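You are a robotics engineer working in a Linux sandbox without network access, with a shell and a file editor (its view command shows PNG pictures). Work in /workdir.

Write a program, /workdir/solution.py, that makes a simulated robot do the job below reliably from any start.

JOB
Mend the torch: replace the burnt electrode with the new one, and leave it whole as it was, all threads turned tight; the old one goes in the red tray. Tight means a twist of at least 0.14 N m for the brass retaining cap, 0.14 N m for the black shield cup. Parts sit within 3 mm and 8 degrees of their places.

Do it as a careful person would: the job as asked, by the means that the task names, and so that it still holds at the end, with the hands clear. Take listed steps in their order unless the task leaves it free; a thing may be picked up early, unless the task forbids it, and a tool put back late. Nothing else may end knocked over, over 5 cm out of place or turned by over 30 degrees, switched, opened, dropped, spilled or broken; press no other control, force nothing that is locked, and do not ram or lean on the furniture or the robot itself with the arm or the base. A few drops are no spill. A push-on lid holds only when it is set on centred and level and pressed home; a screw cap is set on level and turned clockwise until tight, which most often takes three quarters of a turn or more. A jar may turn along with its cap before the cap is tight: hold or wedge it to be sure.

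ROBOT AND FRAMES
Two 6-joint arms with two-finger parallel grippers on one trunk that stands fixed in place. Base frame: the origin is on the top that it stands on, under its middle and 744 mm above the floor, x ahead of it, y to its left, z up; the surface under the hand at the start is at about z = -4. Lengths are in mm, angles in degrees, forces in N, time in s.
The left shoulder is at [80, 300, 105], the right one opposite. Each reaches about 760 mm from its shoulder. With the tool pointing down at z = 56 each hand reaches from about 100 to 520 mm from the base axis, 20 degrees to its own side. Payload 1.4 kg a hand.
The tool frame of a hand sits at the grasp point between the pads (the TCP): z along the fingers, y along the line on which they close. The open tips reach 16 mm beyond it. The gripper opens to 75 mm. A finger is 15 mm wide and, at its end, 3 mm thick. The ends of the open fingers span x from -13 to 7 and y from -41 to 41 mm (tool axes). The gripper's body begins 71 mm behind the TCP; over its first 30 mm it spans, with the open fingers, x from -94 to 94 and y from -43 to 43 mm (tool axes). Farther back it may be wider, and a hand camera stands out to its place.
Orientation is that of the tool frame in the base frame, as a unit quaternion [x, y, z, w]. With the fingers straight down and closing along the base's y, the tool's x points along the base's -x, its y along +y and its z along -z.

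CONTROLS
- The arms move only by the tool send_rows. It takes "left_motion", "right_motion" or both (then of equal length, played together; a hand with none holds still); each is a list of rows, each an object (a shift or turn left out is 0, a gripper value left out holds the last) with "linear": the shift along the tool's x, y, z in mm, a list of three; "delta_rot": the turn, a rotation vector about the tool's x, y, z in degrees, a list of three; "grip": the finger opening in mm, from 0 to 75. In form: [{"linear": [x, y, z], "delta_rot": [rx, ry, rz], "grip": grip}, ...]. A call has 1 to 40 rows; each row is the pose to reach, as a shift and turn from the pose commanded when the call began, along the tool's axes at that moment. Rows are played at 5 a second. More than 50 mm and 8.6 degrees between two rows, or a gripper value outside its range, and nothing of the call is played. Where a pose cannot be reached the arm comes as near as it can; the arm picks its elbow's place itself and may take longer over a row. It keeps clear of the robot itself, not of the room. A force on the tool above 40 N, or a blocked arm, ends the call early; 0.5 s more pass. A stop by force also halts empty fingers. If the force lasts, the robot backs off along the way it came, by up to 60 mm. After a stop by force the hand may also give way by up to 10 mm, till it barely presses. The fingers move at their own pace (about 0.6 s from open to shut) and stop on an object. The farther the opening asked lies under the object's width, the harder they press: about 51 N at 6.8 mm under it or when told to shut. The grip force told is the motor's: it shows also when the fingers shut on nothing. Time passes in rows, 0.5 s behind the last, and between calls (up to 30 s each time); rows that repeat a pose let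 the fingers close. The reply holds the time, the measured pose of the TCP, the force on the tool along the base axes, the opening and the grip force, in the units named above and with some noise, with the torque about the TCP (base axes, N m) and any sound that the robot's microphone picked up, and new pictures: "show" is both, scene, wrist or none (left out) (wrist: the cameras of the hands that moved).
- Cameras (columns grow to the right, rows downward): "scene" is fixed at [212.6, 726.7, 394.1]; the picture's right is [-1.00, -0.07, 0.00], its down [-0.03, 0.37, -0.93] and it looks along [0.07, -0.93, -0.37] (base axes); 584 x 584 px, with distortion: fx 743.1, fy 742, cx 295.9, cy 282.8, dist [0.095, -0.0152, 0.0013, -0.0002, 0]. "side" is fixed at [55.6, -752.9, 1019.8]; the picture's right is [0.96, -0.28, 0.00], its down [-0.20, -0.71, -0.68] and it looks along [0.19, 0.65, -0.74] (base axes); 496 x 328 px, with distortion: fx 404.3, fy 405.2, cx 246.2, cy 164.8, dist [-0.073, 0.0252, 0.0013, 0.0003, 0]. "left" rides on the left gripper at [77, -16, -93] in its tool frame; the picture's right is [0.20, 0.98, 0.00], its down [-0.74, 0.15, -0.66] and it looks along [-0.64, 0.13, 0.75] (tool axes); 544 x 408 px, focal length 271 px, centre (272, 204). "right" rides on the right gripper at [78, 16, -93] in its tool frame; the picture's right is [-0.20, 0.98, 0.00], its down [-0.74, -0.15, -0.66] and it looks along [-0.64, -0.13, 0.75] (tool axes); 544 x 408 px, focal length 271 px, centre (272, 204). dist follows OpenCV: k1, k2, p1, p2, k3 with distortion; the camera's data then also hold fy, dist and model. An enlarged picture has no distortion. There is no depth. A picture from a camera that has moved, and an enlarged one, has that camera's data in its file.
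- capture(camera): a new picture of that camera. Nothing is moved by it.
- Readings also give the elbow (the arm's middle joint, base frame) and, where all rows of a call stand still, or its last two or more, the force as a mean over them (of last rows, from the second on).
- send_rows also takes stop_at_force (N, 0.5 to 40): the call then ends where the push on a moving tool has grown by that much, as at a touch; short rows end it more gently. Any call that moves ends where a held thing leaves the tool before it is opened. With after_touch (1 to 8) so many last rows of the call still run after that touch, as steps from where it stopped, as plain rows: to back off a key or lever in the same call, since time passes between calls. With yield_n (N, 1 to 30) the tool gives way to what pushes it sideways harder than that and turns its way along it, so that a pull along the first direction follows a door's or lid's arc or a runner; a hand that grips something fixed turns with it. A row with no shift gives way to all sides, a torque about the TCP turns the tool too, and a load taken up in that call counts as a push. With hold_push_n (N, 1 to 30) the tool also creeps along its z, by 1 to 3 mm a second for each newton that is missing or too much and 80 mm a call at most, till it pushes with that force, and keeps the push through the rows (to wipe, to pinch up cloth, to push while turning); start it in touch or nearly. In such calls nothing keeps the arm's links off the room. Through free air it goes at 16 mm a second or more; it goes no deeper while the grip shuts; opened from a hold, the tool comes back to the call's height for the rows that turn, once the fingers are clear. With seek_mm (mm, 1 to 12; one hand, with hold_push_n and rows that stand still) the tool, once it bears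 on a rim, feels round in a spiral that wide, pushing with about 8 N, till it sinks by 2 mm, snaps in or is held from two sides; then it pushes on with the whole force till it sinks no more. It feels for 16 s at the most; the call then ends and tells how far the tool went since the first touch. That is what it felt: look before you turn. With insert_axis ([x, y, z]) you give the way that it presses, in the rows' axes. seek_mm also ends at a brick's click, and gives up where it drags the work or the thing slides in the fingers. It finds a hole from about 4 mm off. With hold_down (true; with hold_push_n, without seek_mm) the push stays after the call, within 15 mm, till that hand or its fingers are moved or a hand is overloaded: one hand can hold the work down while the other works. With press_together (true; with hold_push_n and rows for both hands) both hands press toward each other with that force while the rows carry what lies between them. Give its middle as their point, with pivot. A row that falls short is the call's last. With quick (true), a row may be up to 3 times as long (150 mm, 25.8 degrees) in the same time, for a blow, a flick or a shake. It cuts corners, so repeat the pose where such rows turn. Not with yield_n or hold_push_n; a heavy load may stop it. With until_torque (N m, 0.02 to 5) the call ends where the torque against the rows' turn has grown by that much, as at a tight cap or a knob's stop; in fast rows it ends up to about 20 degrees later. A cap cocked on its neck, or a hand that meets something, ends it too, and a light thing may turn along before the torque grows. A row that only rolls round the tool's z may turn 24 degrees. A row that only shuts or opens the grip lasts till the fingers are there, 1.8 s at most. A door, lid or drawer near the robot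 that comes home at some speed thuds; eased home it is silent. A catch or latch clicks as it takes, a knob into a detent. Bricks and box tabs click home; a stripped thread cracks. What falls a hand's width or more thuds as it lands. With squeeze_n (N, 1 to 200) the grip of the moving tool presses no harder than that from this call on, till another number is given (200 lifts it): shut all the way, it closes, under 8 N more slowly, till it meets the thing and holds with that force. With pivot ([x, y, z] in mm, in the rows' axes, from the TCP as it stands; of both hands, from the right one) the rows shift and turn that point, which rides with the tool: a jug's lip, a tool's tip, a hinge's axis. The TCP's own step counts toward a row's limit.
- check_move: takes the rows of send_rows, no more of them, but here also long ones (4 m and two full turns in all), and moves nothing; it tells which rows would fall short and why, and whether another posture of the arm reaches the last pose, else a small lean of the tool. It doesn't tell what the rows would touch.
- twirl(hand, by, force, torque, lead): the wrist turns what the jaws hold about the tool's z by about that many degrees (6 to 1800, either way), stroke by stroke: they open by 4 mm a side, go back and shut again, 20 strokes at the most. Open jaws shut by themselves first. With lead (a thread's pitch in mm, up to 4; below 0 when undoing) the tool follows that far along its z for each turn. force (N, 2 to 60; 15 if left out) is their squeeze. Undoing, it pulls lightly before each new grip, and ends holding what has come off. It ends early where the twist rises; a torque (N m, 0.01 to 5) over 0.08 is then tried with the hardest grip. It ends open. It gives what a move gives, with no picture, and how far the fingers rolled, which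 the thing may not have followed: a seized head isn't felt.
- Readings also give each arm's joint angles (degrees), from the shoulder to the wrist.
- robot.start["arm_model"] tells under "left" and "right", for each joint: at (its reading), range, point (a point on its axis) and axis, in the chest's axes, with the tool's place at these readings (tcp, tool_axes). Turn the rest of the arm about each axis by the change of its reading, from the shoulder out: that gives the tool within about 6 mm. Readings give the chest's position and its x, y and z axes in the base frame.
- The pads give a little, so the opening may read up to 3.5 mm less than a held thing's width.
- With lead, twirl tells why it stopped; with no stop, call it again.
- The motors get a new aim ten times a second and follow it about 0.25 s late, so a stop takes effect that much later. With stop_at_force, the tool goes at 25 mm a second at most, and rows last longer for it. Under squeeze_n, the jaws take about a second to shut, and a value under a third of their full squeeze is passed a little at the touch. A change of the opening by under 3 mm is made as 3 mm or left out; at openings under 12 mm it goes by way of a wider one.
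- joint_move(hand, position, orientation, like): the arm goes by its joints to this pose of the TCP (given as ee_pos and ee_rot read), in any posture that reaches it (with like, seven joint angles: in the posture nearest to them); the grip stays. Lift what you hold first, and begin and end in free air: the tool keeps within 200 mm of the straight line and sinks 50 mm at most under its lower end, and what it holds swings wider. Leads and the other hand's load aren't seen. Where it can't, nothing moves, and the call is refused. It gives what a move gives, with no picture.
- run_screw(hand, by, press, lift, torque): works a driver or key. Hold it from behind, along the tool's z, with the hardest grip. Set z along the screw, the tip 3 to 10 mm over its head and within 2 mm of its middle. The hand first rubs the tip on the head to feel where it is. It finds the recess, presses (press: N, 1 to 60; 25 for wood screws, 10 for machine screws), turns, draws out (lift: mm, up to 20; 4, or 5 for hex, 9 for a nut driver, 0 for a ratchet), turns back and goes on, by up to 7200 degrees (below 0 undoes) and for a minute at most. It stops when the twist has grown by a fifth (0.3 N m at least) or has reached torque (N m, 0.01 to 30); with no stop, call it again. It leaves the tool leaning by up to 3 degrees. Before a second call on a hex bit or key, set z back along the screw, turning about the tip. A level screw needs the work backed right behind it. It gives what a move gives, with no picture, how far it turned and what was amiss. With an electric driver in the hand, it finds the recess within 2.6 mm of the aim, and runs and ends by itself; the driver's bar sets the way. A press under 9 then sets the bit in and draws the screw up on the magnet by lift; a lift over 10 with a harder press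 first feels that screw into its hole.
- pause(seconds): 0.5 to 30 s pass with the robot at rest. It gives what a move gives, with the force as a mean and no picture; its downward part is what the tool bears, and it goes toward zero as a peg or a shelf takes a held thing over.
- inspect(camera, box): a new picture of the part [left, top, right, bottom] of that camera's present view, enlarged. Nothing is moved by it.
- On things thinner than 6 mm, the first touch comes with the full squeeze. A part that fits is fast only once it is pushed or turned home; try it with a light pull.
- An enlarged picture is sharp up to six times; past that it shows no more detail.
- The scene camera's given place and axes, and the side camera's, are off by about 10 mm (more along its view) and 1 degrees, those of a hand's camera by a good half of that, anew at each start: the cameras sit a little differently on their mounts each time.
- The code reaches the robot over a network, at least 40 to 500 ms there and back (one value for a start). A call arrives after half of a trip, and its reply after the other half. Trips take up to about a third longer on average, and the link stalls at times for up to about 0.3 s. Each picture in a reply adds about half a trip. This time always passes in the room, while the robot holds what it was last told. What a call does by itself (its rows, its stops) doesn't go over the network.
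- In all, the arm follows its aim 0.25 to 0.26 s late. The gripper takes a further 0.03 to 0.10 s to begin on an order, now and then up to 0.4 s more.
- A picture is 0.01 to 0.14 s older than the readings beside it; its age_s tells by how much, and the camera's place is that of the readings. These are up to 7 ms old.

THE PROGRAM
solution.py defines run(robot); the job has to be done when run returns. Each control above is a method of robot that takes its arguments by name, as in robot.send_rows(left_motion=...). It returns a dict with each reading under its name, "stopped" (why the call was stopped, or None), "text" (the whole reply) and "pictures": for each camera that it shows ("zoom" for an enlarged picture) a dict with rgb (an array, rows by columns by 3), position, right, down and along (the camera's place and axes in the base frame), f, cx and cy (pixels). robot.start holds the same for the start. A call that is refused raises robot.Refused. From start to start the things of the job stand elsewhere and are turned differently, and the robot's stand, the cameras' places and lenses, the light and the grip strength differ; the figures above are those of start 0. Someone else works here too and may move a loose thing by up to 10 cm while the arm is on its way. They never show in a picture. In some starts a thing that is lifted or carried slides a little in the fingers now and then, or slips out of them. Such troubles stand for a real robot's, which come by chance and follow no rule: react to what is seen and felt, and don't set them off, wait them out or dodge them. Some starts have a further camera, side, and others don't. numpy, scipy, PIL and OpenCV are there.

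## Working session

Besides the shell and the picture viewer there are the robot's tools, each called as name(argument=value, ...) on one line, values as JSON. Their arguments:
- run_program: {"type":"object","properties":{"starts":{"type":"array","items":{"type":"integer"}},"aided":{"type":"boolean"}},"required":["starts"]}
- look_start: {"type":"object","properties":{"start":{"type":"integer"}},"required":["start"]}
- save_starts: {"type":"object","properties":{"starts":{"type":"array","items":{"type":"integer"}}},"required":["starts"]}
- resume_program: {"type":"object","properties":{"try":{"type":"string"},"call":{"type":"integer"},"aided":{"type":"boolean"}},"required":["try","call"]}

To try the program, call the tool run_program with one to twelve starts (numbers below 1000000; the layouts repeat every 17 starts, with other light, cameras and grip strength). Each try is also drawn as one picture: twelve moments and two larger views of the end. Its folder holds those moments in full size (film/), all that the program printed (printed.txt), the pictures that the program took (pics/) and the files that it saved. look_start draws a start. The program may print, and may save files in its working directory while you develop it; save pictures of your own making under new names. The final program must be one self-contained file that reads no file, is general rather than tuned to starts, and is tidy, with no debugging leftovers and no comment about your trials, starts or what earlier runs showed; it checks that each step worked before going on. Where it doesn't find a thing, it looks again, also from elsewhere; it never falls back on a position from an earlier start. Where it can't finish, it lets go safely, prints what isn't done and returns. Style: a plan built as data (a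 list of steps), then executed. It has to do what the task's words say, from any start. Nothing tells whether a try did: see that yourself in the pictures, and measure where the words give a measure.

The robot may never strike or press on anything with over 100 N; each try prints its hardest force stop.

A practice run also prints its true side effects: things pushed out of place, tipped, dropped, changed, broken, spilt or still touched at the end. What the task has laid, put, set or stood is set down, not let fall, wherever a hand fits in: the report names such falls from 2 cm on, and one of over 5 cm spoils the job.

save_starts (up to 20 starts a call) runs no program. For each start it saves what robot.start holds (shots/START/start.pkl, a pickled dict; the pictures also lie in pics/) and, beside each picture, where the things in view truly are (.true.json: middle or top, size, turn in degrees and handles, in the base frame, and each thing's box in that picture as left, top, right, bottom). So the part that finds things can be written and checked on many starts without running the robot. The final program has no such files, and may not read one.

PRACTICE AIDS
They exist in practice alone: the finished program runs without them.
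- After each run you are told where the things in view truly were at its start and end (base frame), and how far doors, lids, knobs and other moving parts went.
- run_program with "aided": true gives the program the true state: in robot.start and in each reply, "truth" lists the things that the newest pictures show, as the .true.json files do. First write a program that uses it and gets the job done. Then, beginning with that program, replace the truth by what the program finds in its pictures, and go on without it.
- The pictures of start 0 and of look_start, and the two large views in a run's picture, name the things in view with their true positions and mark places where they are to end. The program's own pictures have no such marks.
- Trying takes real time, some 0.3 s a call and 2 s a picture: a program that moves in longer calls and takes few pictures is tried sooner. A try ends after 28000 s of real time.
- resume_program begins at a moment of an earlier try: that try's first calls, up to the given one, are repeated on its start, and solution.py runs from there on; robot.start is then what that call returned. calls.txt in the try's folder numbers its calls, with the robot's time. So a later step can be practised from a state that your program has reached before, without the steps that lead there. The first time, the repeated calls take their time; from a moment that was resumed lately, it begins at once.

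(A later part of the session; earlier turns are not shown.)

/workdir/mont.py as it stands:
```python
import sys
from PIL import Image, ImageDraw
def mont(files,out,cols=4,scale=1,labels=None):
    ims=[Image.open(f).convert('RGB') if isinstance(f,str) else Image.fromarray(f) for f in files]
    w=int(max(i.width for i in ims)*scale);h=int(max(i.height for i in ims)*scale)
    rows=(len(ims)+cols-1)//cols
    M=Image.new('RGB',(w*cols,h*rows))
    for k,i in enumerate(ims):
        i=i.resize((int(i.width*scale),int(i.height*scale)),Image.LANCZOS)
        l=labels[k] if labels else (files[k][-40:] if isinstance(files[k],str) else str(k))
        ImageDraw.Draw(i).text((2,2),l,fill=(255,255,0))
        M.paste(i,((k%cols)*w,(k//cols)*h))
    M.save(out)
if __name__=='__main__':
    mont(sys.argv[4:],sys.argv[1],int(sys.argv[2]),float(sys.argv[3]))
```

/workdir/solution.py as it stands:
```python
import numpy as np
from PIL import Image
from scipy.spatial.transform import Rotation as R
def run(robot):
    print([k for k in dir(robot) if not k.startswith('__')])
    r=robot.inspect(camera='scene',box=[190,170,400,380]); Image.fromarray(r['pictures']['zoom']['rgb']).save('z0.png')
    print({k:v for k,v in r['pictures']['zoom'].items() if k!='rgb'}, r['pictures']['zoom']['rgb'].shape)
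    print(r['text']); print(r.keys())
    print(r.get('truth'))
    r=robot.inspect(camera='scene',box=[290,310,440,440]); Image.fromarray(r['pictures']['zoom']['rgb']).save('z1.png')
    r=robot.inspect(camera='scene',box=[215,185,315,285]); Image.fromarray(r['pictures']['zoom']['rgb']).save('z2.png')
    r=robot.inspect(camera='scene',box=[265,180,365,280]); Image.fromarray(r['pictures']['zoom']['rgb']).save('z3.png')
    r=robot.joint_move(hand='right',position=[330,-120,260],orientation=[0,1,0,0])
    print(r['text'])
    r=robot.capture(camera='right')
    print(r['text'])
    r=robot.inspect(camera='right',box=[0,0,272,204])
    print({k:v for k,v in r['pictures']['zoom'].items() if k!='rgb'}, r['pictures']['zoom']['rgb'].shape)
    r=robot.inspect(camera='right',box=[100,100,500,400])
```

run_program(starts=[12], aided=true)

```text
start 12: the program crashed; ended at 2 s after 5 calls; force stops 0; side effects: none; picture: runs/002_start12/film.png
truly, at the start (base frame, mm): new electrode middle [424.0, -98.0, 13.0], turned -86.0 degrees; black shield cup middle [314.0, -30.0, 89.0], turned -78.0 degrees; red tray top [283.0, 117.0, -3.0], turned -78.0 degrees; blue inlet guide middle [300.0, 307.0, 11.0], turned -168.0 degrees; brass outlet guide middle [241.0, 299.0, 11.0], turned 12.0 degrees; red tray middle [283.0, 117.0, 5.0], turned -78.0 degrees; feed drive leaflet middle [473.0, 554.0, 126.0], turned -78.0 degrees; torch leaflet middle [570.0, -80.0, 126.0], turned -84.0 degrees; red pivot cap middle [134.0, 372.0, 1.0], turned 102.0 degrees; pressure roller middle [121.0, 435.0, -1.0], turned -78.0 degrees
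truly, at the end (base frame, mm): new electrode middle [424.0, -98.0, 13.0], turned -86.0 degrees; black shield cup middle [314.0, -30.0, 89.0], turned -78.0 degrees; red tray top [283.0, 117.0, -3.0], turned -78.0 degrees; blue inlet guide middle [300.0, 307.0, 11.0], turned -168.0 degrees; brass outlet guide middle [241.0, 299.0, 11.0], turned 12.0 degrees; red tray middle [283.0, 117.0, 5.0], turned -78.0 degrees; feed drive leaflet middle [473.0, 554.0, 126.0], turned -78.0 degrees; torch leaflet middle [570.0, -80.0, 126.0], turned -84.0 degrees; red pivot cap middle [134.0, 372.0, 1.0], turned 102.0 degrees; pressure roller middle [121.0, 435.0, -1.0], turned -78.0 degrees
['Refused', '_answer', '_n', 'start']
{'position': array([-271.4,  509.9,  410.8]), 'right': array([-0.6324, -0.7746,  0.    ]), 'down': array([-0.2294,  0.1873, -0.9551]), 'along': array([ 0.7399, -0.6041, -0.2961]), 'f': 1774.9, 'cx': 294.4, 'cy': 313.6, 'age_s': 0.099} (584, 584, 3)
2.78 times; it has an f, cx and cy of its own
dict_keys(['stopped', 'text', '2.78 times; it has an f, cx and cy of its own', 'truth', 'pictures'])
[{'name': 'new electrode', 'centre': [424.0, -98.0, 13.0], 'size': [13.0, 13.0, 40.0], 'yaw': -86.0, 'tilt': 0, 'foot_top_z': [-7.0, 33.0]}, {'name': 'black shield cup', 'centre': [314.0, -30.0, 89.0], 'size': [48.0, 48.0, 68.0], 'yaw': -78.0, 'tilt': 0, 'foot_top_z': [55.0, 123.0]}, {'name': 'red tray', 'top': [283.0, 117.0, -3.0], 'size': [100.0, 70.0], 'yaw': -78.0}, {'name': 'blue inlet guide', 'centre': [300.0, 307.0, 11.0], 'size': [15.0, 15.0, 60.0], 'yaw': -168.0, 'tilt': 90, 'foot_top_z': [4.0, 19.0]}, {'name': 'brass outlet guide', 'centre': [241.0, 299.0, 11.0], 'size': [15.0, 15.0, 60.0], 'yaw': 12.0, 'tilt': 90, 'foot_top_z': [4.0, 19.0]}, {'name': 'red tray',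 'centre': [283.0, 117.0, 5.0], 'size': [110.0, 80.0, 24.0], 'yaw': -78.0, 'tilt': 0, 'foot_top_z': [-7.0, 17.0]}, {'name': 'feed drive leaflet', 'centre': [473.0, 554.0, 126.0], 'size': [420.0, 193.0, 265.0], 'yaw': -78.0, 'tilt': 0, 'foot_top_z': [-7.0, 258.0]}, {'name': 'torch leaflet', 'centre': [570.0, -80.0, 126.0], 'size': [420.0, 193.0, 265.0], 'yaw': -84.0, 'tilt': 0, 'foot_top_z': [-7.0, 258.0]}, {'name': 'red pivot cap', 'centre': [134.0, 372.0, 1.0], 'size': [22.0, 22.0, 16.0], 'yaw': 102.0, 'tilt': 0, 'foot_top_z': [-7.0, 9.0]}, {'name': 'pressure roller', 'centre': [121.0, 435.0, -1.0], 'size': [30.0, 30.0, 12.0], 'yaw': -78.0, 'tilt': 0, 'foot_top_z': [-7.0, 5.0]}]
Traceback (most recent call last):
  File "solution.py", line 13, in run
    r=robot.joint_move(hand='right',position=[330,-120,260],orientation=[0,1,0,0])
Refused: it found no way there; nothing moved
```

```bash
cd /workdir; ls -R runs/002_start12 | head -40; cat runs/002_start12/calls.txt; python3 mont.py v/a.png 2 1 runs/002_start12/z{0,1,2,3}.png
```

```text
runs/002_start12:
calls.txt
film
film.png
pics
printed.txt
solution.py
z0.png
z1.png
z2.png
z3.png

runs/002_start12/film:
00_0s.png
01_0s.png
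02_0s.png
03_0s.png
04_0s.png
05_0s.png
06_2s.png
07_2s.png
08_2s.png
09_2s.png
10_2s.png
11_2s.png

runs/002_start12/pics:
000_left.json
000_left.png
000_right.json
000_right.png
000_scene.json
000_scene.png
000_side.json
000_side.png
001_zoom.json
001_zoom.png
002_zoom.json
002_zoom.png
003_zoom.json
1 0.1 s inspect
2 0.5 s inspect
3 0.9 s inspect
4 1.3 s inspect
```

View /workdir/v/a.png

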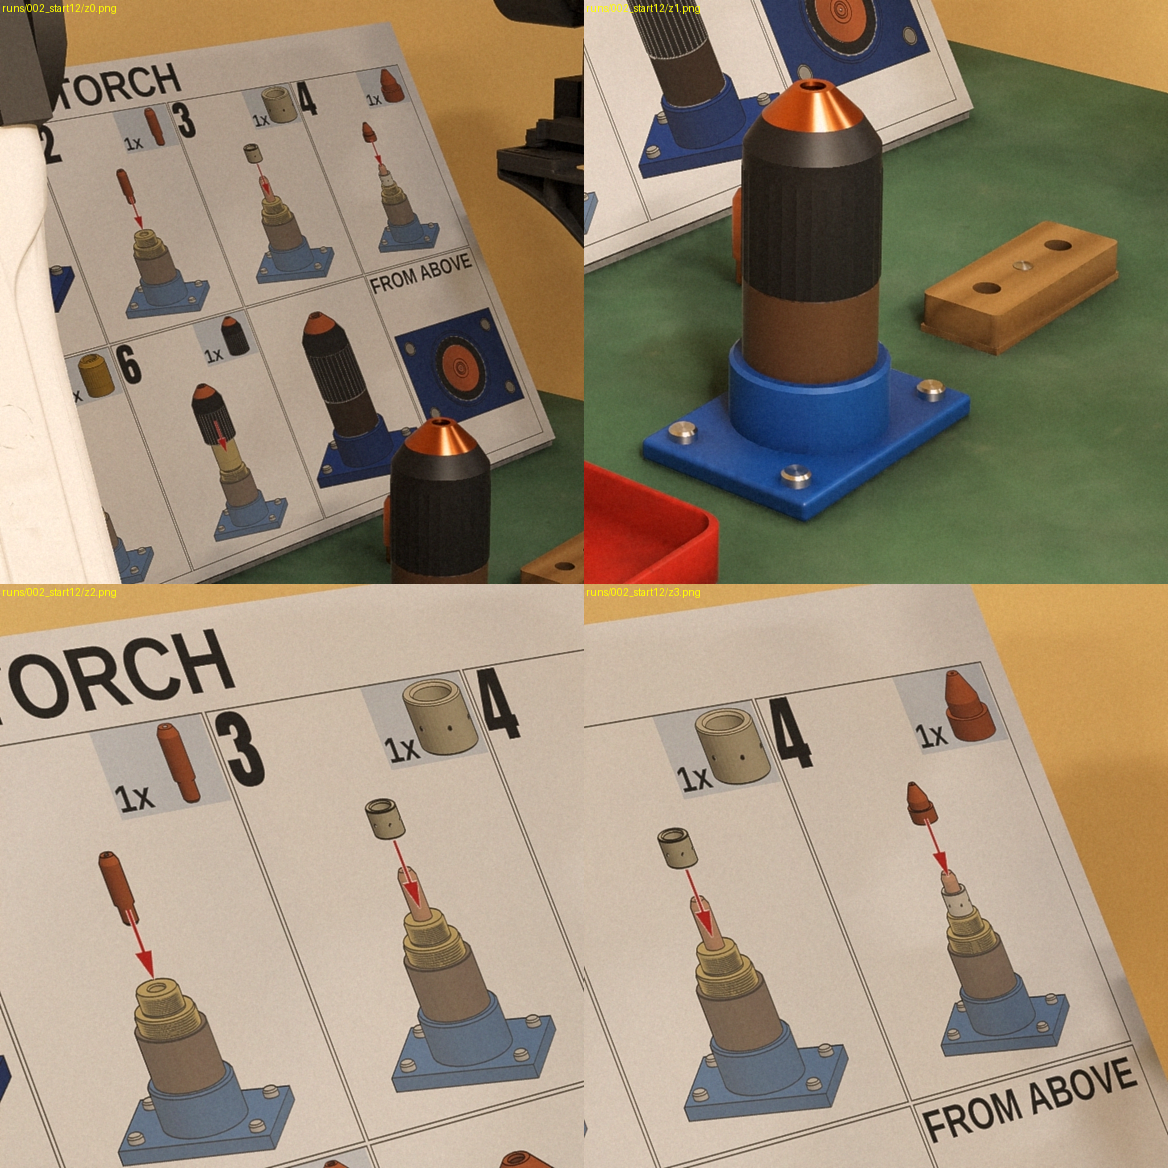

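```bash
cd /workdir; mkdir -p dev; cat > dev/kin.py <<'E'
import numpy as np, cv2, pickle, time
from scipy.spatial.transform import Rotation as Rot
from scipy.optimize import least_squares
np.set_printoptions(precision=2,suppress=True,linewidth=200)
def rotv(v): return Rot.from_rotvec(np.radians(v)).as_matrix()
def vec(R): return np.degrees(Rot.from_matrix(R).as_rotvec())
def pose(R,p):
    T=np.eye(4);T[:3,:3]=R;T[:3,3]=p;return T
inv=np.linalg.inv
DOWN=np.diag([-1.,1,-1])
def aim(heading,pitch,roll=0):
    return rotv([0,0,heading])@rotv([0,-pitch,0])@DOWN@rotv([0,0,roll])
J=[0,1,3,4,5,6]
class Kin:
    def __init__(s,m,chest):
        s.q0=np.array(m['at'])[J]; s.rng=np.array(m['range'])[J]
        s.pt=np.array(m['point'])[J]+chest; a=np.array(m['axis'])[J]; s.ax=a/np.linalg.norm(a,axis=1)[:,None]
        s.T0=pose(Rot.from_matrix(np.array(m['tool_axes']).T).as_matrix(),np.array(m['tcp'])+chest)
    def fk(s,q,jac=False):
        T=np.eye(4);A=[];P=[]
        for a,p,d in zip(s.ax,s.pt,q-s.q0):
            A.append(T[:3,:3]@a);P.append(T[:3,:3]@p+T[:3,3])
            R=cv2.Rodrigues(a*np.radians(d))[0];T=T@pose(R,p-R@p)
        T=T@s.T0
        if not jac: return T
        A=np.array(A);P=np.array(P)
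        return T,np.vstack([np.radians(np.cross(A,T[:3,3]-P)).T,A.T])
    def ik(s,T,q=None):
        q=s.q0.copy() if q is None else np.array(q,float)
        W=np.array([1,1,1,4,4,4.])
        for _ in range(60):
            F,Jm=s.fk(q,True)
            e=np.r_[T[:3,3]-F[:3,3],vec(T[:3,:3]@F[:3,:3].T)]*W
            if np.abs(e).max()<.01: break
            Jm=Jm*W[:,None]
            d=np.linalg.solve(Jm.T@Jm+.01*np.eye(6),Jm.T@e)
            q+=d*min(1,20/np.abs(d).max())
        margin=min((q-s.rng[:,0]).min(),(s.rng[:,1]-q).min())
        return q,(margin if np.abs(e).max()<.1 else -99)
E
python3 - <<'E'
import sys;sys.path.insert(0,'dev')
from kin import *
for s in [0,4,6,12]:
    d=pickle.load(open(f'shots/{s}/start.pkl','rb'))
    for h in ['left','right']:
        k=Kin(d['arm_model'][h],np.array(d['chest position']))
        print(s,h,d['chest position'],vec(k.T0[:3,:3]@Rot.from_quat(d[h+'_ee_rot']).as_matrix().T),k.T0[:3,3]-d[h+'_ee_pos'],k.fk(np.array([0,0,90,90,90,0.]))[:3,3],vec(k.fk(np.array([0,0,90,90,90,0.]))[:3,:3]@DOWN))
k=Kin(d['arm_model']['right'],np.array(d['chest position']))
for pitch in [0,10,20,30,45]:
    print('pitch',pitch,[ (r,max([z for z in range(0,400,5) if k.ik(pose(aim(0,pitch),[60+r,-300,z]))[1]>1] or [None])) for r in [150,200,250,300,350,400,450,500]])
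E
cat > dev/arm0.py <<'E'
class Arm:
    def __init__(s,robot,hand):
        s.robot,s.hand=robot,hand
        st=robot.start
        s.kin=Kin(st['arm_model'][hand],np.array(st['chest position']))
        s.read(st); s.cmd=s.T.copy()
    def read(s,r):
        h=s.hand;s.r=r
        s.T=pose(Rot.from_quat(r[h+'_ee_rot']).as_matrix(),r[h+'_ee_pos'])
        s.q=np.array(r[h+'_joint angles'])[J]; s.F=np.array(r[h+'_ft_force']); s.M=np.array(r[h+'_wrist_torque']); s.w=r[h+'_gripper_width']; s.gf=r[h+'_grip_force']
    def play(s,poses,grip=None,**kw):
        for i in range(0,len(poses),40):
            rows=[]
            for T in poses[i:i+40]:
                D=inv(s.cmd)@T
                row={'linear':[float(x) for x in D[:3,3]],'delta_rot':[float(x) for x in vec(D[:3,:3])]}
                if grip is not None: row['grip']=float(grip)
                rows.append(row)
            r=s.robot.send_rows(**{s.hand+'_motion':rows},**kw); s.read(r); s.cmd=T.copy()
            if r['stopped']: print('STOPPED',r['stopped']); break
        return r
    def line(s,T,step=30,astep=7):
        A=s.cmd;v=vec(A[:3,:3].T@T[:3,:3]);d=T[:3,3]-A[:3,3]
        n=int(max(1,np.ceil(np.linalg.norm(d)/step),np.ceil(np.linalg.norm(v)/astep)))
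        return [pose(A[:3,:3]@rotv(v*k/n),A[:3,3]+d*k/n) for k in range(1,n+1)]
    def go(s,T,step=30,astep=7,**kw): return s.play(s.line(T,step,astep),**kw)
    def rep(s,tag=''):
        qc,m=s.kin.ik(s.cmd,s.q)
        print(tag,s.hand[0],'t',s.r['clock'],'p',s.T[:3,3],'dp',s.T[:3,3]-s.cmd[:3,3],'dq',s.q-qc,'F',s.F,'M',s.M,'w',s.w,s.gf)
def sh(T,d):
    T=T.copy();T[:3,3]+=d;return T
E
cat > dev/e1.py <<'E'
def run(robot):
    c=np.array([t['centre'] for t in robot.start['truth'] if t['name']=='black shield cup'][0]); z0=c[2]-96
    A={h:Arm(robot,h) for h in ['left','right']}
    for h,a in A.items():
        d=c[:2]-a.kin.pt[0][:2];hd=np.degrees(np.arctan2(d[1],d[0]));u=np.r_[d/np.linalg.norm(d),0]
        a.u=u;a.hd=hd
        a.go(pose(aim(0,15),[300,a.T[1,3],190]));a.rep('up')
        a.go(pose(aim(hd,25),np.r_[c[:2],z0+160]-u*130),show='wrist');a.rep('view')
    print(a.r['text'])
    robot.capture(camera='scene')
    a=A['right']; B=a.cmd.copy()
    for ax in range(3):
        for k in [1,2,3,4,6,8,6,4,2,0,-2,-4,-2,0]:
            a.go(sh(B,np.eye(3)[ax]*k));a.rep(f'ax{ax} {k}')
    qc,_=a.kin.ik(B,a.q)
    for amp,n in [(1.5,8),(1.5,16),(1,12),(2,12),(-2,12)]:
        a.go(sh(B,[10,10,10]))
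        a.play([a.kin.fk(qc+amp*(1-k/n)*(-1)**k) for k in range(n+1)]);a.rep(f'dither {amp} {n}')
    for g in [40,20,0]:
        a.play([a.cmd],grip=g,show='wrist');a.rep('grip')
    a.read(robot.pause(seconds=5));a.rep('pause')
E
cat dev/kin.py dev/arm0.py dev/e1.py > solution.py
```

```text
0 left [0.1, 0.0, 105.1] [ 0.07 -0.01  0.03] [ 0.1  0.1 -0.1] [281.09 300.03 188.86] [-0.   -0.    0.01]
0 right [0.1, 0.0, 105.1] [-0.09  0.03  0.07] [0.  0.1 0.2] [ 281.11 -300.01  188.81] [-0.   -0.   -0.01]
4 left [-0.1, 0.1, 105.0] [ 0.07  0.03 -0.06] [0.  0.2 0.1] [280.93 300.12 188.73] [ 0. -0.  0.]
4 right [-0.1, 0.1, 105.0] [-0.04 -0.06  0.02] [-0.2  0.2  0.1] [ 280.93 -299.92  188.74] [-0.    0.01  0.  ]
6 left [-0.0, 0.1, 105.0] [ 0.05  0.03 -0.01] [ 0.   0.1 -0.1] [281.06 300.1  188.79] [-0.   -0.01  0.  ]
6 right [-0.0, 0.1, 105.0] [ 0.05 -0.    0.06] [-0.1 -0.   0.1] [ 280.94 -299.87  188.76] [0.   0.   0.01]
12 left [0.0, -0.1, 105.1] [-0.02  0.    0.02] [-0.3 -0.1  0.3] [281.01 299.96 188.86] [-0.   -0.    0.01]
12 right [0.0, -0.1, 105.1] [-0.03  0.01 -0.01] [0.1 0.  0.1] [ 280.95 -300.08  188.82] [-0.    0.01  0.  ]
pitch 0 [(150, 165), (200, 170), (250, 170), (300, 160), (350, 140), (400, 105), (450, 45), (500, None)]
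pitch 10 [(150, 190), (200, 205), (250, 210), (300, 210), (350, 195), (400, 170), (450, 125), (500, 45)]
pitch 20 [(150, 220), (200, 245), (250, 255), (300, 255), (350, 245), (400, 225), (450, 190), (500, 135)]
pitch 30 [(150, 260), (200, 285), (250, 300), (300, 300), (350, 295), (400, 280), (450, 250), (500, 200)]
pitch 45 [(150, 325), (200, 355), (250, 370), (300, 375), (350, 370), (400, 355), (450, 330), (500, 290)]
```

run_program(starts=[12], aided=true)

```text
start 12: the program crashed; ended at 46 s after 51 calls; force stops 0; side effects: none; picture: runs/003_start12/film.png
truly, at the start (base frame, mm): new electrode middle [424.0, -98.0, 13.0], turned -86.0 degrees; black shield cup middle [314.0, -30.0, 89.0], turned -78.0 degrees; red tray top [283.0, 117.0, -3.0], turned -78.0 degrees; blue inlet guide middle [300.0, 307.0, 11.0], turned -168.0 degrees; brass outlet guide middle [241.0, 299.0, 11.0], turned 12.0 degrees; red tray middle [283.0, 117.0, 5.0], turned -78.0 degrees; feed drive leaflet middle [473.0, 554.0, 126.0], turned -78.0 degrees; torch leaflet middle [570.0, -80.0, 126.0], turned -84.0 degrees; red pivot cap middle [134.0, 372.0, 1.0], turned 102.0 degrees; pressure roller middle [121.0, 435.0, -1.0], turned -78.0 degrees
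truly, at the end (base frame, mm): new electrode middle [424.0, -98.0, 13.0], turned -86.0 degrees; black shield cup middle [314.0, -30.0, 89.0], turned -78.0 degrees; red tray top [283.0, 117.0, -3.0], turned -78.0 degrees; red tray middle [283.0, 117.0, 5.0], turned -78.0 degrees; brass outlet guide middle [241.0, 299.0, 11.0], turned 12.0 degrees; blue inlet guide middle [300.0, 307.0, 11.0], turned -168.0 degrees; yellow axle cap middle [146.0, 313.0, 1.0], turned 102.0 degrees; torch leaflet middle [570.0, -80.0, 126.0], turned -84.0 degrees; red pivot cap middle [134.0, 372.0, 1.0], turned 102.0 degrees; pressure roller middle [121.0, 435.0, -1.0], turned -78.0 degrees
.9] dp [ 0.06 -0.3  -1.1 ] dq [-0.25 -0.25  0.37 -0.31 -0.3  -0.2 ] F [ 0.4 -0.3 -1. ] M [-0.01  0.04  0.03] w 74.9 0.0
ax2 8 r t 35.5 p [ 225.5 -124.5  160.5] dp [ 0.56  0.2  -0.5 ] dq [-0.25 -0.13  0.28 -0.35 -0.3  -0.2 ] F [ 0.1 -1.4 -1.6] M [-0.04  0.    0.03] w 74.9 0.1
ax2 6 r t 36.3 p [ 224.7 -123.6  159.8] dp [-0.24  1.1   0.8 ] dq [ 0.05 -0.06 -0.12 -0.01 -0.2   0.  ] F [ 0.3 -0.3  0.2] M [-0.02  0.01  0.02] w 74.9 0.1
ax2 4 r t 37.1 p [ 223.7 -124.5  156.8] dp [-1.24  0.2  -0.2 ] dq [ 0.05 -0.08  0.07  0.12 -0.2   0.1 ] F [1.1 0.7 1.6] M [0.01 0.01 0.01] w 74.9 0.2
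ax2 2 r t 38.0 p [ 223.8 -125.1  155.7] dp [-1.14 -0.4   0.7 ] dq [-0.05 -0.12 -0.13  0.36 -0.2   0.  ] F [ 0.4 -0.5 -0.2] M [-0.05  0.02  0.04] w 74.9 0.1
ax2 0 r t 38.8 p [ 224.8 -124.9  154. ] dp [-0.14 -0.2   1.  ] dq [-0.15 -0.05 -0.24  0.29 -0.3   0.  ] F [-0.2 -0.3  0.8] M [-0.02  0.02  0.01] w 74.9 0.1
ax2 -2 r t 39.6 p [ 224.1 -125.2  151.6] dp [-0.84 -0.5   0.6 ] dq [-0.15 -0.09 -0.13  0.33 -0.2   0.1 ] F [0.6 1.2 0.7] M [-0.02  0.   -0.02] w 74.9 0.0
ax2 -4 r t 40.5 p [ 224.2 -124.8  149.9] dp [-0.74 -0.1   0.9 ] dq [-0.05 -0.03 -0.13  0.26 -0.2   0.1 ] F [-0.3  0.4  0.6] M [-0.01  0.01  0.03] w 74.9 0.0
ax2 -2 r t 41.3 p [ 224.8 -125.   151. ] dp [-0.14 -0.3   0.  ] dq [-0.15 -0.09  0.07  0.03 -0.3   0.  ] F [-0.4  0.4 -0.5] M [ 0.02 -0.05  0.01] w 74.9 0.1
ax2 0 r t 42.1 p [ 225.  -124.4  153. ] dp [0.06 0.3  0.  ] dq [-0.15 -0.15  0.16 -0.21 -0.2   0.  ] F [-0.4  0.3 -1.2] M [-0.02  0.    0.02] w 74.9 0.1
dither 1.5 8 r t 45.4 p [ 224.1 -124.1  153.4] dp [-0.84  0.6   0.4 ] dq [ 0.25 -0.15 -0.04  0.09  0.1   0.2 ] F [0.2 0.5 0.7] M [ 0.03 -0.02  0.01] w 74.9 0.0
Traceback (most recent call last):
  File "solution.py", line 88, in run
    a.play([a.kin.fk(qc+amp*(1-k/n)*(-1)**k) for k in range(n+1)]);a.rep(f'dither {amp} {n}')
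    ~~~~~~^^^^^^^^^^^^^^^^^^^^^^^^^^^^^^^^^^^^^^^^^^^^^^^^^^^^^^^^
  File "solution.py", line 58, in play
    r=s.robot.send_rows(**{s.hand+'_motion':rows},**kw); s.read(r); s.cmd=T.copy()
Refused: row 2 steps farther than a row can; nothing moved
```

```bash
cd /workdir; head -50 runs/003_start12/printed.txt | cut -c1-170; ls runs/003_start12/pics; python3 mont.py v/a.png 2 1 runs/003_start12/pics/00[1-9]*.png
```

```text
up l t 1.4 p [300.2 298.2 190.3] dp [0.2 0.4 0.3] dq [-0.12  0.1  -0.26  0.16 -0.03 -0.09] F [ 2.6 -0.5  0.6] M [ 0.05 -0.04 -0.01] w 74.9 0.1
view l t 3.6 p [232.8  72.2 152.6] dp [-1.89 -0.81 -0.4 ] dq [0.38 0.02 0.05 0.02 0.19 0.69] F [-0.4  1.3 -1.6] M [ 0.02  0.05 -0.01] w 74.9 0.0
up r t 5.1 p [ 300.4 -297.2  189.5] dp [ 0.4  0.6 -0.5] dq [ 0.05  0.29 -0.14  0.16 -0.04  0.07] F [2.5 1.  1.6] M [ 0.02 -0.01  0.01] w 74.9 0.1
view r t 7.1 p [ 225.3 -125.   151.5] dp [ 0.36 -0.3  -1.5 ] dq [-0.45 -0.05  0.36 -0.31 -0.4   0.  ] F [1.7 1.1 0.8] M [-0.04  0.05  0.  ] w 74.9 0.0
clock: 7.1
left_ee_pos: [232.6, 72.1, 152.5]
left_ee_rot: [0.429, 0.877, -0.096, 0.193]
left_ft_force: [-0.6, 1.5, -0.5]
left_wrist_torque: [-0.03, 0.07, 0.02]
left_gripper_width: 74.9
left_grip_force: 0.1
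left_joint angles: [52.8, -10.1, 0.0, 108.4, 56.9, 90.1, 0.7]
left_elbow: [44.0, 320.8, 364.9]
right_ee_pos: [225.3, -125.0, 151.5]
right_ee_rot: [-0.385, 0.897, 0.088, 0.198]
right_ft_force: [1.7, 1.1, 0.8]
right_wrist_torque: [-0.04, 0.05, 0.0]
right_gripper_width: 74.9
right_grip_force: 0.0
right_joint angles: [46.3, -20.1, 0.0, 115.9, 59.2, 89.6, 0.0]
right_elbow: [11.2, -350.8, 353.0]
right joints allow a turn about the tool's z of: [130.0, -130.0]
chest position: [0.0, -0.1, 105.1]
chest axes: [[1.0, 0.0, 0.0], [0.0, 1.0, 0.0], [0.0, 0.0, 1.0]]
ax0 1 r t 8.2 p [ 225.7 -124.9  151.3] dp [-0.24 -0.2  -1.7 ] dq [-0.26 -0.2   0.46 -0.25 -0.31  0.08] F [-0.6  0.  -0.7] M [-0.05  0.02 -0.04] w 74.9 0.1
ax0 2 r t 9.1 p [ 226.7 -124.9  151.8] dp [-0.24 -0.2  -1.2 ] dq [-0.26 -0.15  0.36 -0.3  -0.33  0.06] F [-1.6 -0.4  0. ] M [ 0.01  0.05 -0.05] w 74.9 0.1
ax0 3 r t 9.9 p [ 227.9 -124.8  151.4] dp [-0.04 -0.1  -1.6 ] dq [-0.16 -0.1   0.45 -0.35 -0.25  0.14] F [-1.5 -0.4 -1.5] M [0.01 0.02 0.02] w 74.9 0.2
ax0 4 r t 10.7 p [ 229.9 -124.8  152.2] dp [ 0.96 -0.1  -0.8 ] dq [-0.37 -0.05  0.15 -0.29 -0.17  0.01] F [-0.8 -0.6  0.8] M [ 0.    0.01 -0.03] w 74.9 0.0
ax0 6 r t 11.6 p [ 231.7 -125.7  151.9] dp [ 0.76 -1.   -1.1 ] dq [-0.29 -0.06  0.25 -0.19 -0.1  -0.04] F [-1.3  0.2 -1.4] M [0.02 0.01 0.02] w 74.9 0.1
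ax0 8 r t 12.4 p [ 233.2 -125.6  151.7] dp [ 0.26 -0.9  -1.3 ] dq [-0.31 -0.17  0.35 -0.19 -0.04  0.1 ] F [-0.6 -0.5 -0.6] M [-0.01 -0.01  0.04] w 74.9 0.0
ax0 6 r t 13.2 p [ 232.2 -124.7  152.4] dp [ 1.26  0.   -0.6 ] dq [-0.29  0.14  0.05 -0.29 -0.1  -0.14] F [ 0.2 -0.4  0.4] M [ 0.   -0.02 -0.01] w 74.9 0.1
ax0 4 r t 14.0 p [ 229.8 -124.3  152.8] dp [ 0.86  0.4  -0.2 ] dq [-0.27 -0.06  0.05 -0.29 -0.27 -0.19] F [1.1 0.7 1.1] M [0.01 0.01 0.02] w 74.9 0.0
ax0 2 r t 14.9 p [ 227.4 -123.9  153.6] dp [0.46 0.8  0.6 ] dq [-0.16 -0.05 -0.04 -0.2  -0.33 -0.14] F [2.2 1.2 0.6] M [0.03 0.03 0.03] w 74.9 0.1
ax0 0 r t 15.7 p [ 226.  -124.2  153.9] dp [1.06 0.5  0.9 ] dq [-0.25  0.05 -0.14 -0.21 -0.4  -0.2 ] F [1.4 0.6 1.3] M [-0.01  0.04  0.02] w 74.9 0.2
ax0 -2 r t 16.5 p [ 223.4 -124.3  153.2] dp [0.46 0.4  0.2 ] dq [-0.25 -0.05 -0.03 -0.12 -0.37 -0.16] F [ 1.6  0.7 -0.3] M [0.02 0.   0.02] w 74.9 0.0
ax0 -4 r t 17.3 p [ 221.2 -124.2  153.5] dp [0.26 0.5  0.5 ] dq [-0.16 -0.05 -0.01 -0.13 -0.34 -0.13] F [0.8 0.5 1. ] M [0.04 0.   0.01] w 74.9 0.1
ax0 -2 r t 18.2 p [ 222.8 -124.6  153.2] dp [-0.14  0.1   0.2 ] dq [-0.15 -0.05 -0.03 -0.02 -0.27  0.14] F [-0.7 -1.5 -1.4] M [ 0.01 -0.03 -0.02] w 74.9 0.1
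ax0 0 r t 19.0 p [ 224.3 -125.7  152.6] dp [-0.64 -1.   -0.4 ] dq [-0.15 -0.15  0.16  0.09 -0.2   0.2 ] F [-0.9 -0.9 -0.9] M [-0.04 -0.02 -0.05] w 74.9 0.0
ax1 1 r t 19.8 p [ 224.6 -123.5  152.7] dp [-0.34  0.2  -0.3 ] dq [-0.04 -0.01  0.07 -0.05 -0.08  0.13] F [-0.6 -1.3 -1.3] M [ 0.05 -0.02  0.04] w 74.9 0.1
ax1 2 r t 20.6 p [ 224.7 -123.3  152.3] dp [-0.24 -0.6  -0.7 ] dq [-0.22 -0.07  0.17 -0.09 -0.25 -0.03] F [ 0.4 -1.  -0.6] M [ 0.   -0.01  0.04] w 74.9 0.0
ax1 3 r t 21.5 p [ 224.7 -120.9  153.2] dp [-0.24  0.8   0.2 ] dq [-0.01 -0.03 -0.03 -0.04 -0.23  0.1 ] F [-0.3 -1.8 -1.7] M [ 0.   -0.03  0.04] w 74.9 0.1
ax1 4 r t 22.3 p [ 224.4 -120.   152.9] dp [-0.54  0.7  -0.1 ] dq [ 0.01  0.01 -0.02  0.02 -0.31  0.03] F [-0.7 -1.1 -1.6] M [0.01 0.04 0.04] w 74.9 0.1
ax1 6 r t 23.1 p [ 224.  -118.   152.8] dp [-0.94  0.7  -0.2 ] dq [ 0.05 -0.02  0.09 -0.07 -0.26  0.01] F [-0.1 -1.5 -1.2] M [ 0.01 -0.01  0.01] w 74.9 0.1
ax1 8 r t 23.9 p [ 223.9 -116.2  153.3] dp [-1.04  0.5   0.3 ] dq [ 0.09 -0.14  0.    0.04 -0.31  0.09] F [-0.6 -1.3 -1.2] M [-0.02  0.    0.04] w 74.9 0.1
ax1 6 r t 24.8 p [ 224.8 -118.   153.8] dp [-0.14  0.7   0.8 ] dq [-0.05 -0.02 -0.11  0.03 -0.16  0.21] F [1.7 0.3 0.9] M [-0.01 -0.01 -0.02] w 74.9 0.0
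ax1 4 r t 25.6 p [ 225.  -119.9  153.6] dp [0.06 0.8  0.6 ] dq [ 0.01 -0.09 -0.02 -0.08 -0.11  0.23] F [0.7 2.3 1.3] M [ 0.03 -0.01 -0.08] w 74.9 0.0
ax1 2 r t 26.4 p [ 226. -122.  154.] dp [1.06 0.7  1.  ] dq [-0.22  0.03 -0.13 -0.09 -0.05  0.17] F [-0.4  0.6  0.4] M [-0.04 -0.03 -0.02] w 74.9 0.0
ax1 0 r t 27.2 p [ 226.3 -123.8  153.3] dp [1.36 0.9  0.3 ] dq [-0.15  0.15 -0.14 -0.31  0.    0.2 ] F [-0.6  0.7  0.4] M [0.02 0.01 0.01] w 74.9 0.1
ax1 -2 r t 28.1 p [ 226.7 -125.7  153.6] dp [1.76 1.   0.6 ] dq [-0.18  0.17 -0.24 -0.23 -0.04  0.14] F [0.5 0.5 0.6] M [-0.02 -0.04 -0.03] w 74.9 0.0
ax1 -4 r t 28.9 p [ 226.5 -128.4  153.6] dp [1.56 0.3  0.6 ] dq [-0.2   0.08 -0.24 -0.15 -0.08  0.09] F [-0.2  1.   0.5] M [ 0.02 -0.01 -0.04] w 74.9 0.0
000_left.json
000_left.png
000_right.json
000_right.png
000_scene.json
000_scene.png
000_side.json
000_side.png
002_left.json
002_left.png
005_right.json
005_right.png
006_scene.json
006_scene.png
```

View /workdir/v/a.png

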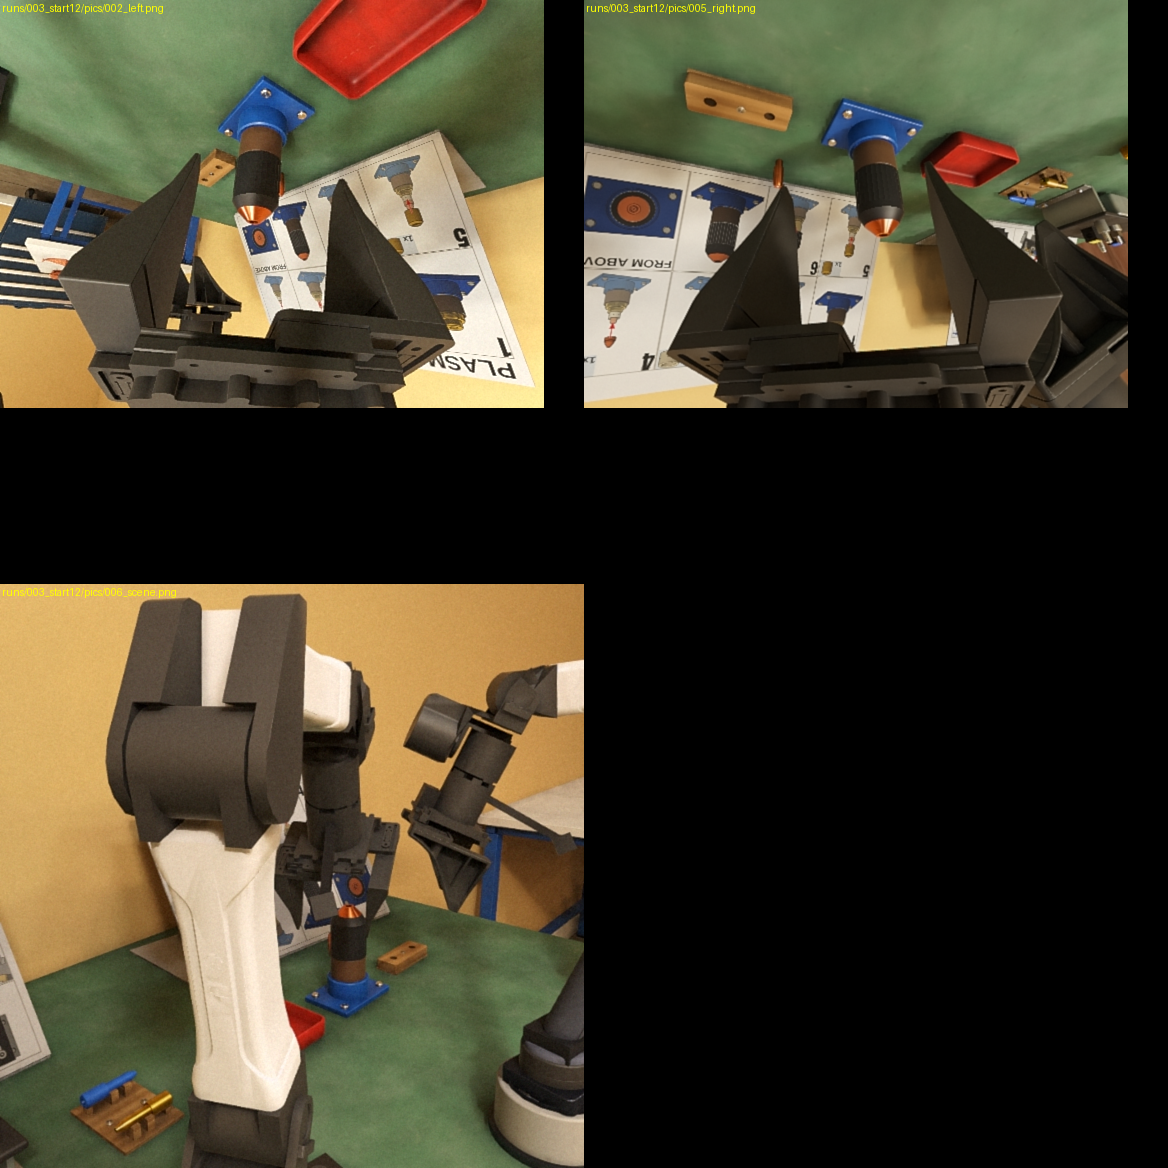

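```bash
cd /workdir; cat > dev/rec0.py <<'E'
LOG=[]
def camT(p): return pose(Rot.from_matrix(np.c_[p['right'],p['down'],p['along']]).as_matrix(),p['position'])
def snap(a,pts=None,tag='',pad=25,box=None):
    a.read(a.robot.pause(seconds=0.5))
    if pts is not None:
        C=a.T@a.mount; P=(np.array(pts)-C[:3,3])@C[:3,:3]; uv=P[:,:2]/P[:,2:]*271.2+[272,204]
        lo,hi=uv.min(0)-pad,uv.max(0)+pad; c=(lo+hi)/2; w=min(540,max(hi[0]-lo[0],(hi[1]-lo[1])*4/3,92)); h=w*.75
        c=np.clip(c,[w/2,h/2],[544-w/2,408-h/2]); box=[int(c[0]-w/2),int(c[1]-h/2),int(c[0]+w/2),int(c[1]+h/2)]
    if box is None: r=a.robot.capture(camera=a.hand);p=r['pictures'][a.hand]
    else: r=a.robot.inspect(camera=a.hand,box=box);p=r['pictures']['zoom']
    LOG.append(dict(p=p,hand=a.hand,T=a.T.copy(),q=a.q.copy(),w=a.w,tag=tag,box=box,cmd=a.cmd.copy(),truth=r.get('truth')))
    return p
def dump(robot): pickle.dump(dict(start=robot.start,log=LOG),open('log.pkl','wb'))
E
cat > dev/e2.py <<'E'
def run(robot):
  try:
    c=np.array([t['centre'] for t in robot.start['truth'] if t['name']=='black shield cup'][0]); z0=c[2]-96
    o=np.r_[c[:2],z0]
    pts=o+np.array([[45,0,0],[-45,0,0],[0,45,0],[0,-45,0],[0,0,130]])
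    A={h:Arm(robot,h) for h in ['left','right']}
    rng=np.random.default_rng(1)
    for h,a in A.items():
        a.mount=inv(a.T)@camT(robot.start['pictures'][h])
        d=c[:2]-a.kin.pt[0][:2];hd=np.degrees(np.arctan2(d[1],d[0]));u=np.r_[d/np.linalg.norm(d),0]
        home=pose(aim(0,15),[280,a.T[1,3],190])
        a.go(home)
        a.go(pose(aim(hd,25),np.r_[c[:2],z0+175]-u*130))
        n=0
        while n<22:
            az=hd+rng.uniform(-60,60); v=np.array([np.cos(np.radians(az)),np.sin(np.radians(az)),0])
            T=pose(aim(az+rng.uniform(-25,25),rng.uniform(-5,35),rng.uniform(-25,25)),o+[0,0,rng.uniform(160,200)]-v*rng.uniform(0,130))
            q,m=a.kin.ik(T,a.q)
            C=T@a.mount; P=(pts-C[:3,3])@C[:3,:3]; uv=P[:,:2]/P[:,2:]*271.2
            if m<2 or np.abs(uv[:,1]).max()>195 or min(a.kin.ik(X,a.q)[1] for X in a.line(T))<1: continue
            a.go(T); snap(a,pts,'cal',pad=20); a.rep('cal'); n+=1
        a.go(pose(aim(hd,25),np.r_[c[:2],z0+175]-u*130))
        a.go(pose(aim(hd,-15),np.r_[a.kin.pt[0][:2],z0+100]+u*200))
        snap(a,tag='fing')
        for g in [75,40,0]:
            a.play([a.cmd],grip=g); snap(a,[a.T[:3,:3]@[0,y,z]+a.T[:3,3] for y in (-g/2-5,g/2+5) for z in (-10,16)],'fing');a.rep('grip')
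        a.go(home,grip=75)
  finally: dump(robot)
E
cat dev/kin.py dev/arm0.py dev/rec0.py dev/e2.py > solution.py
```

```text
(no output)
```

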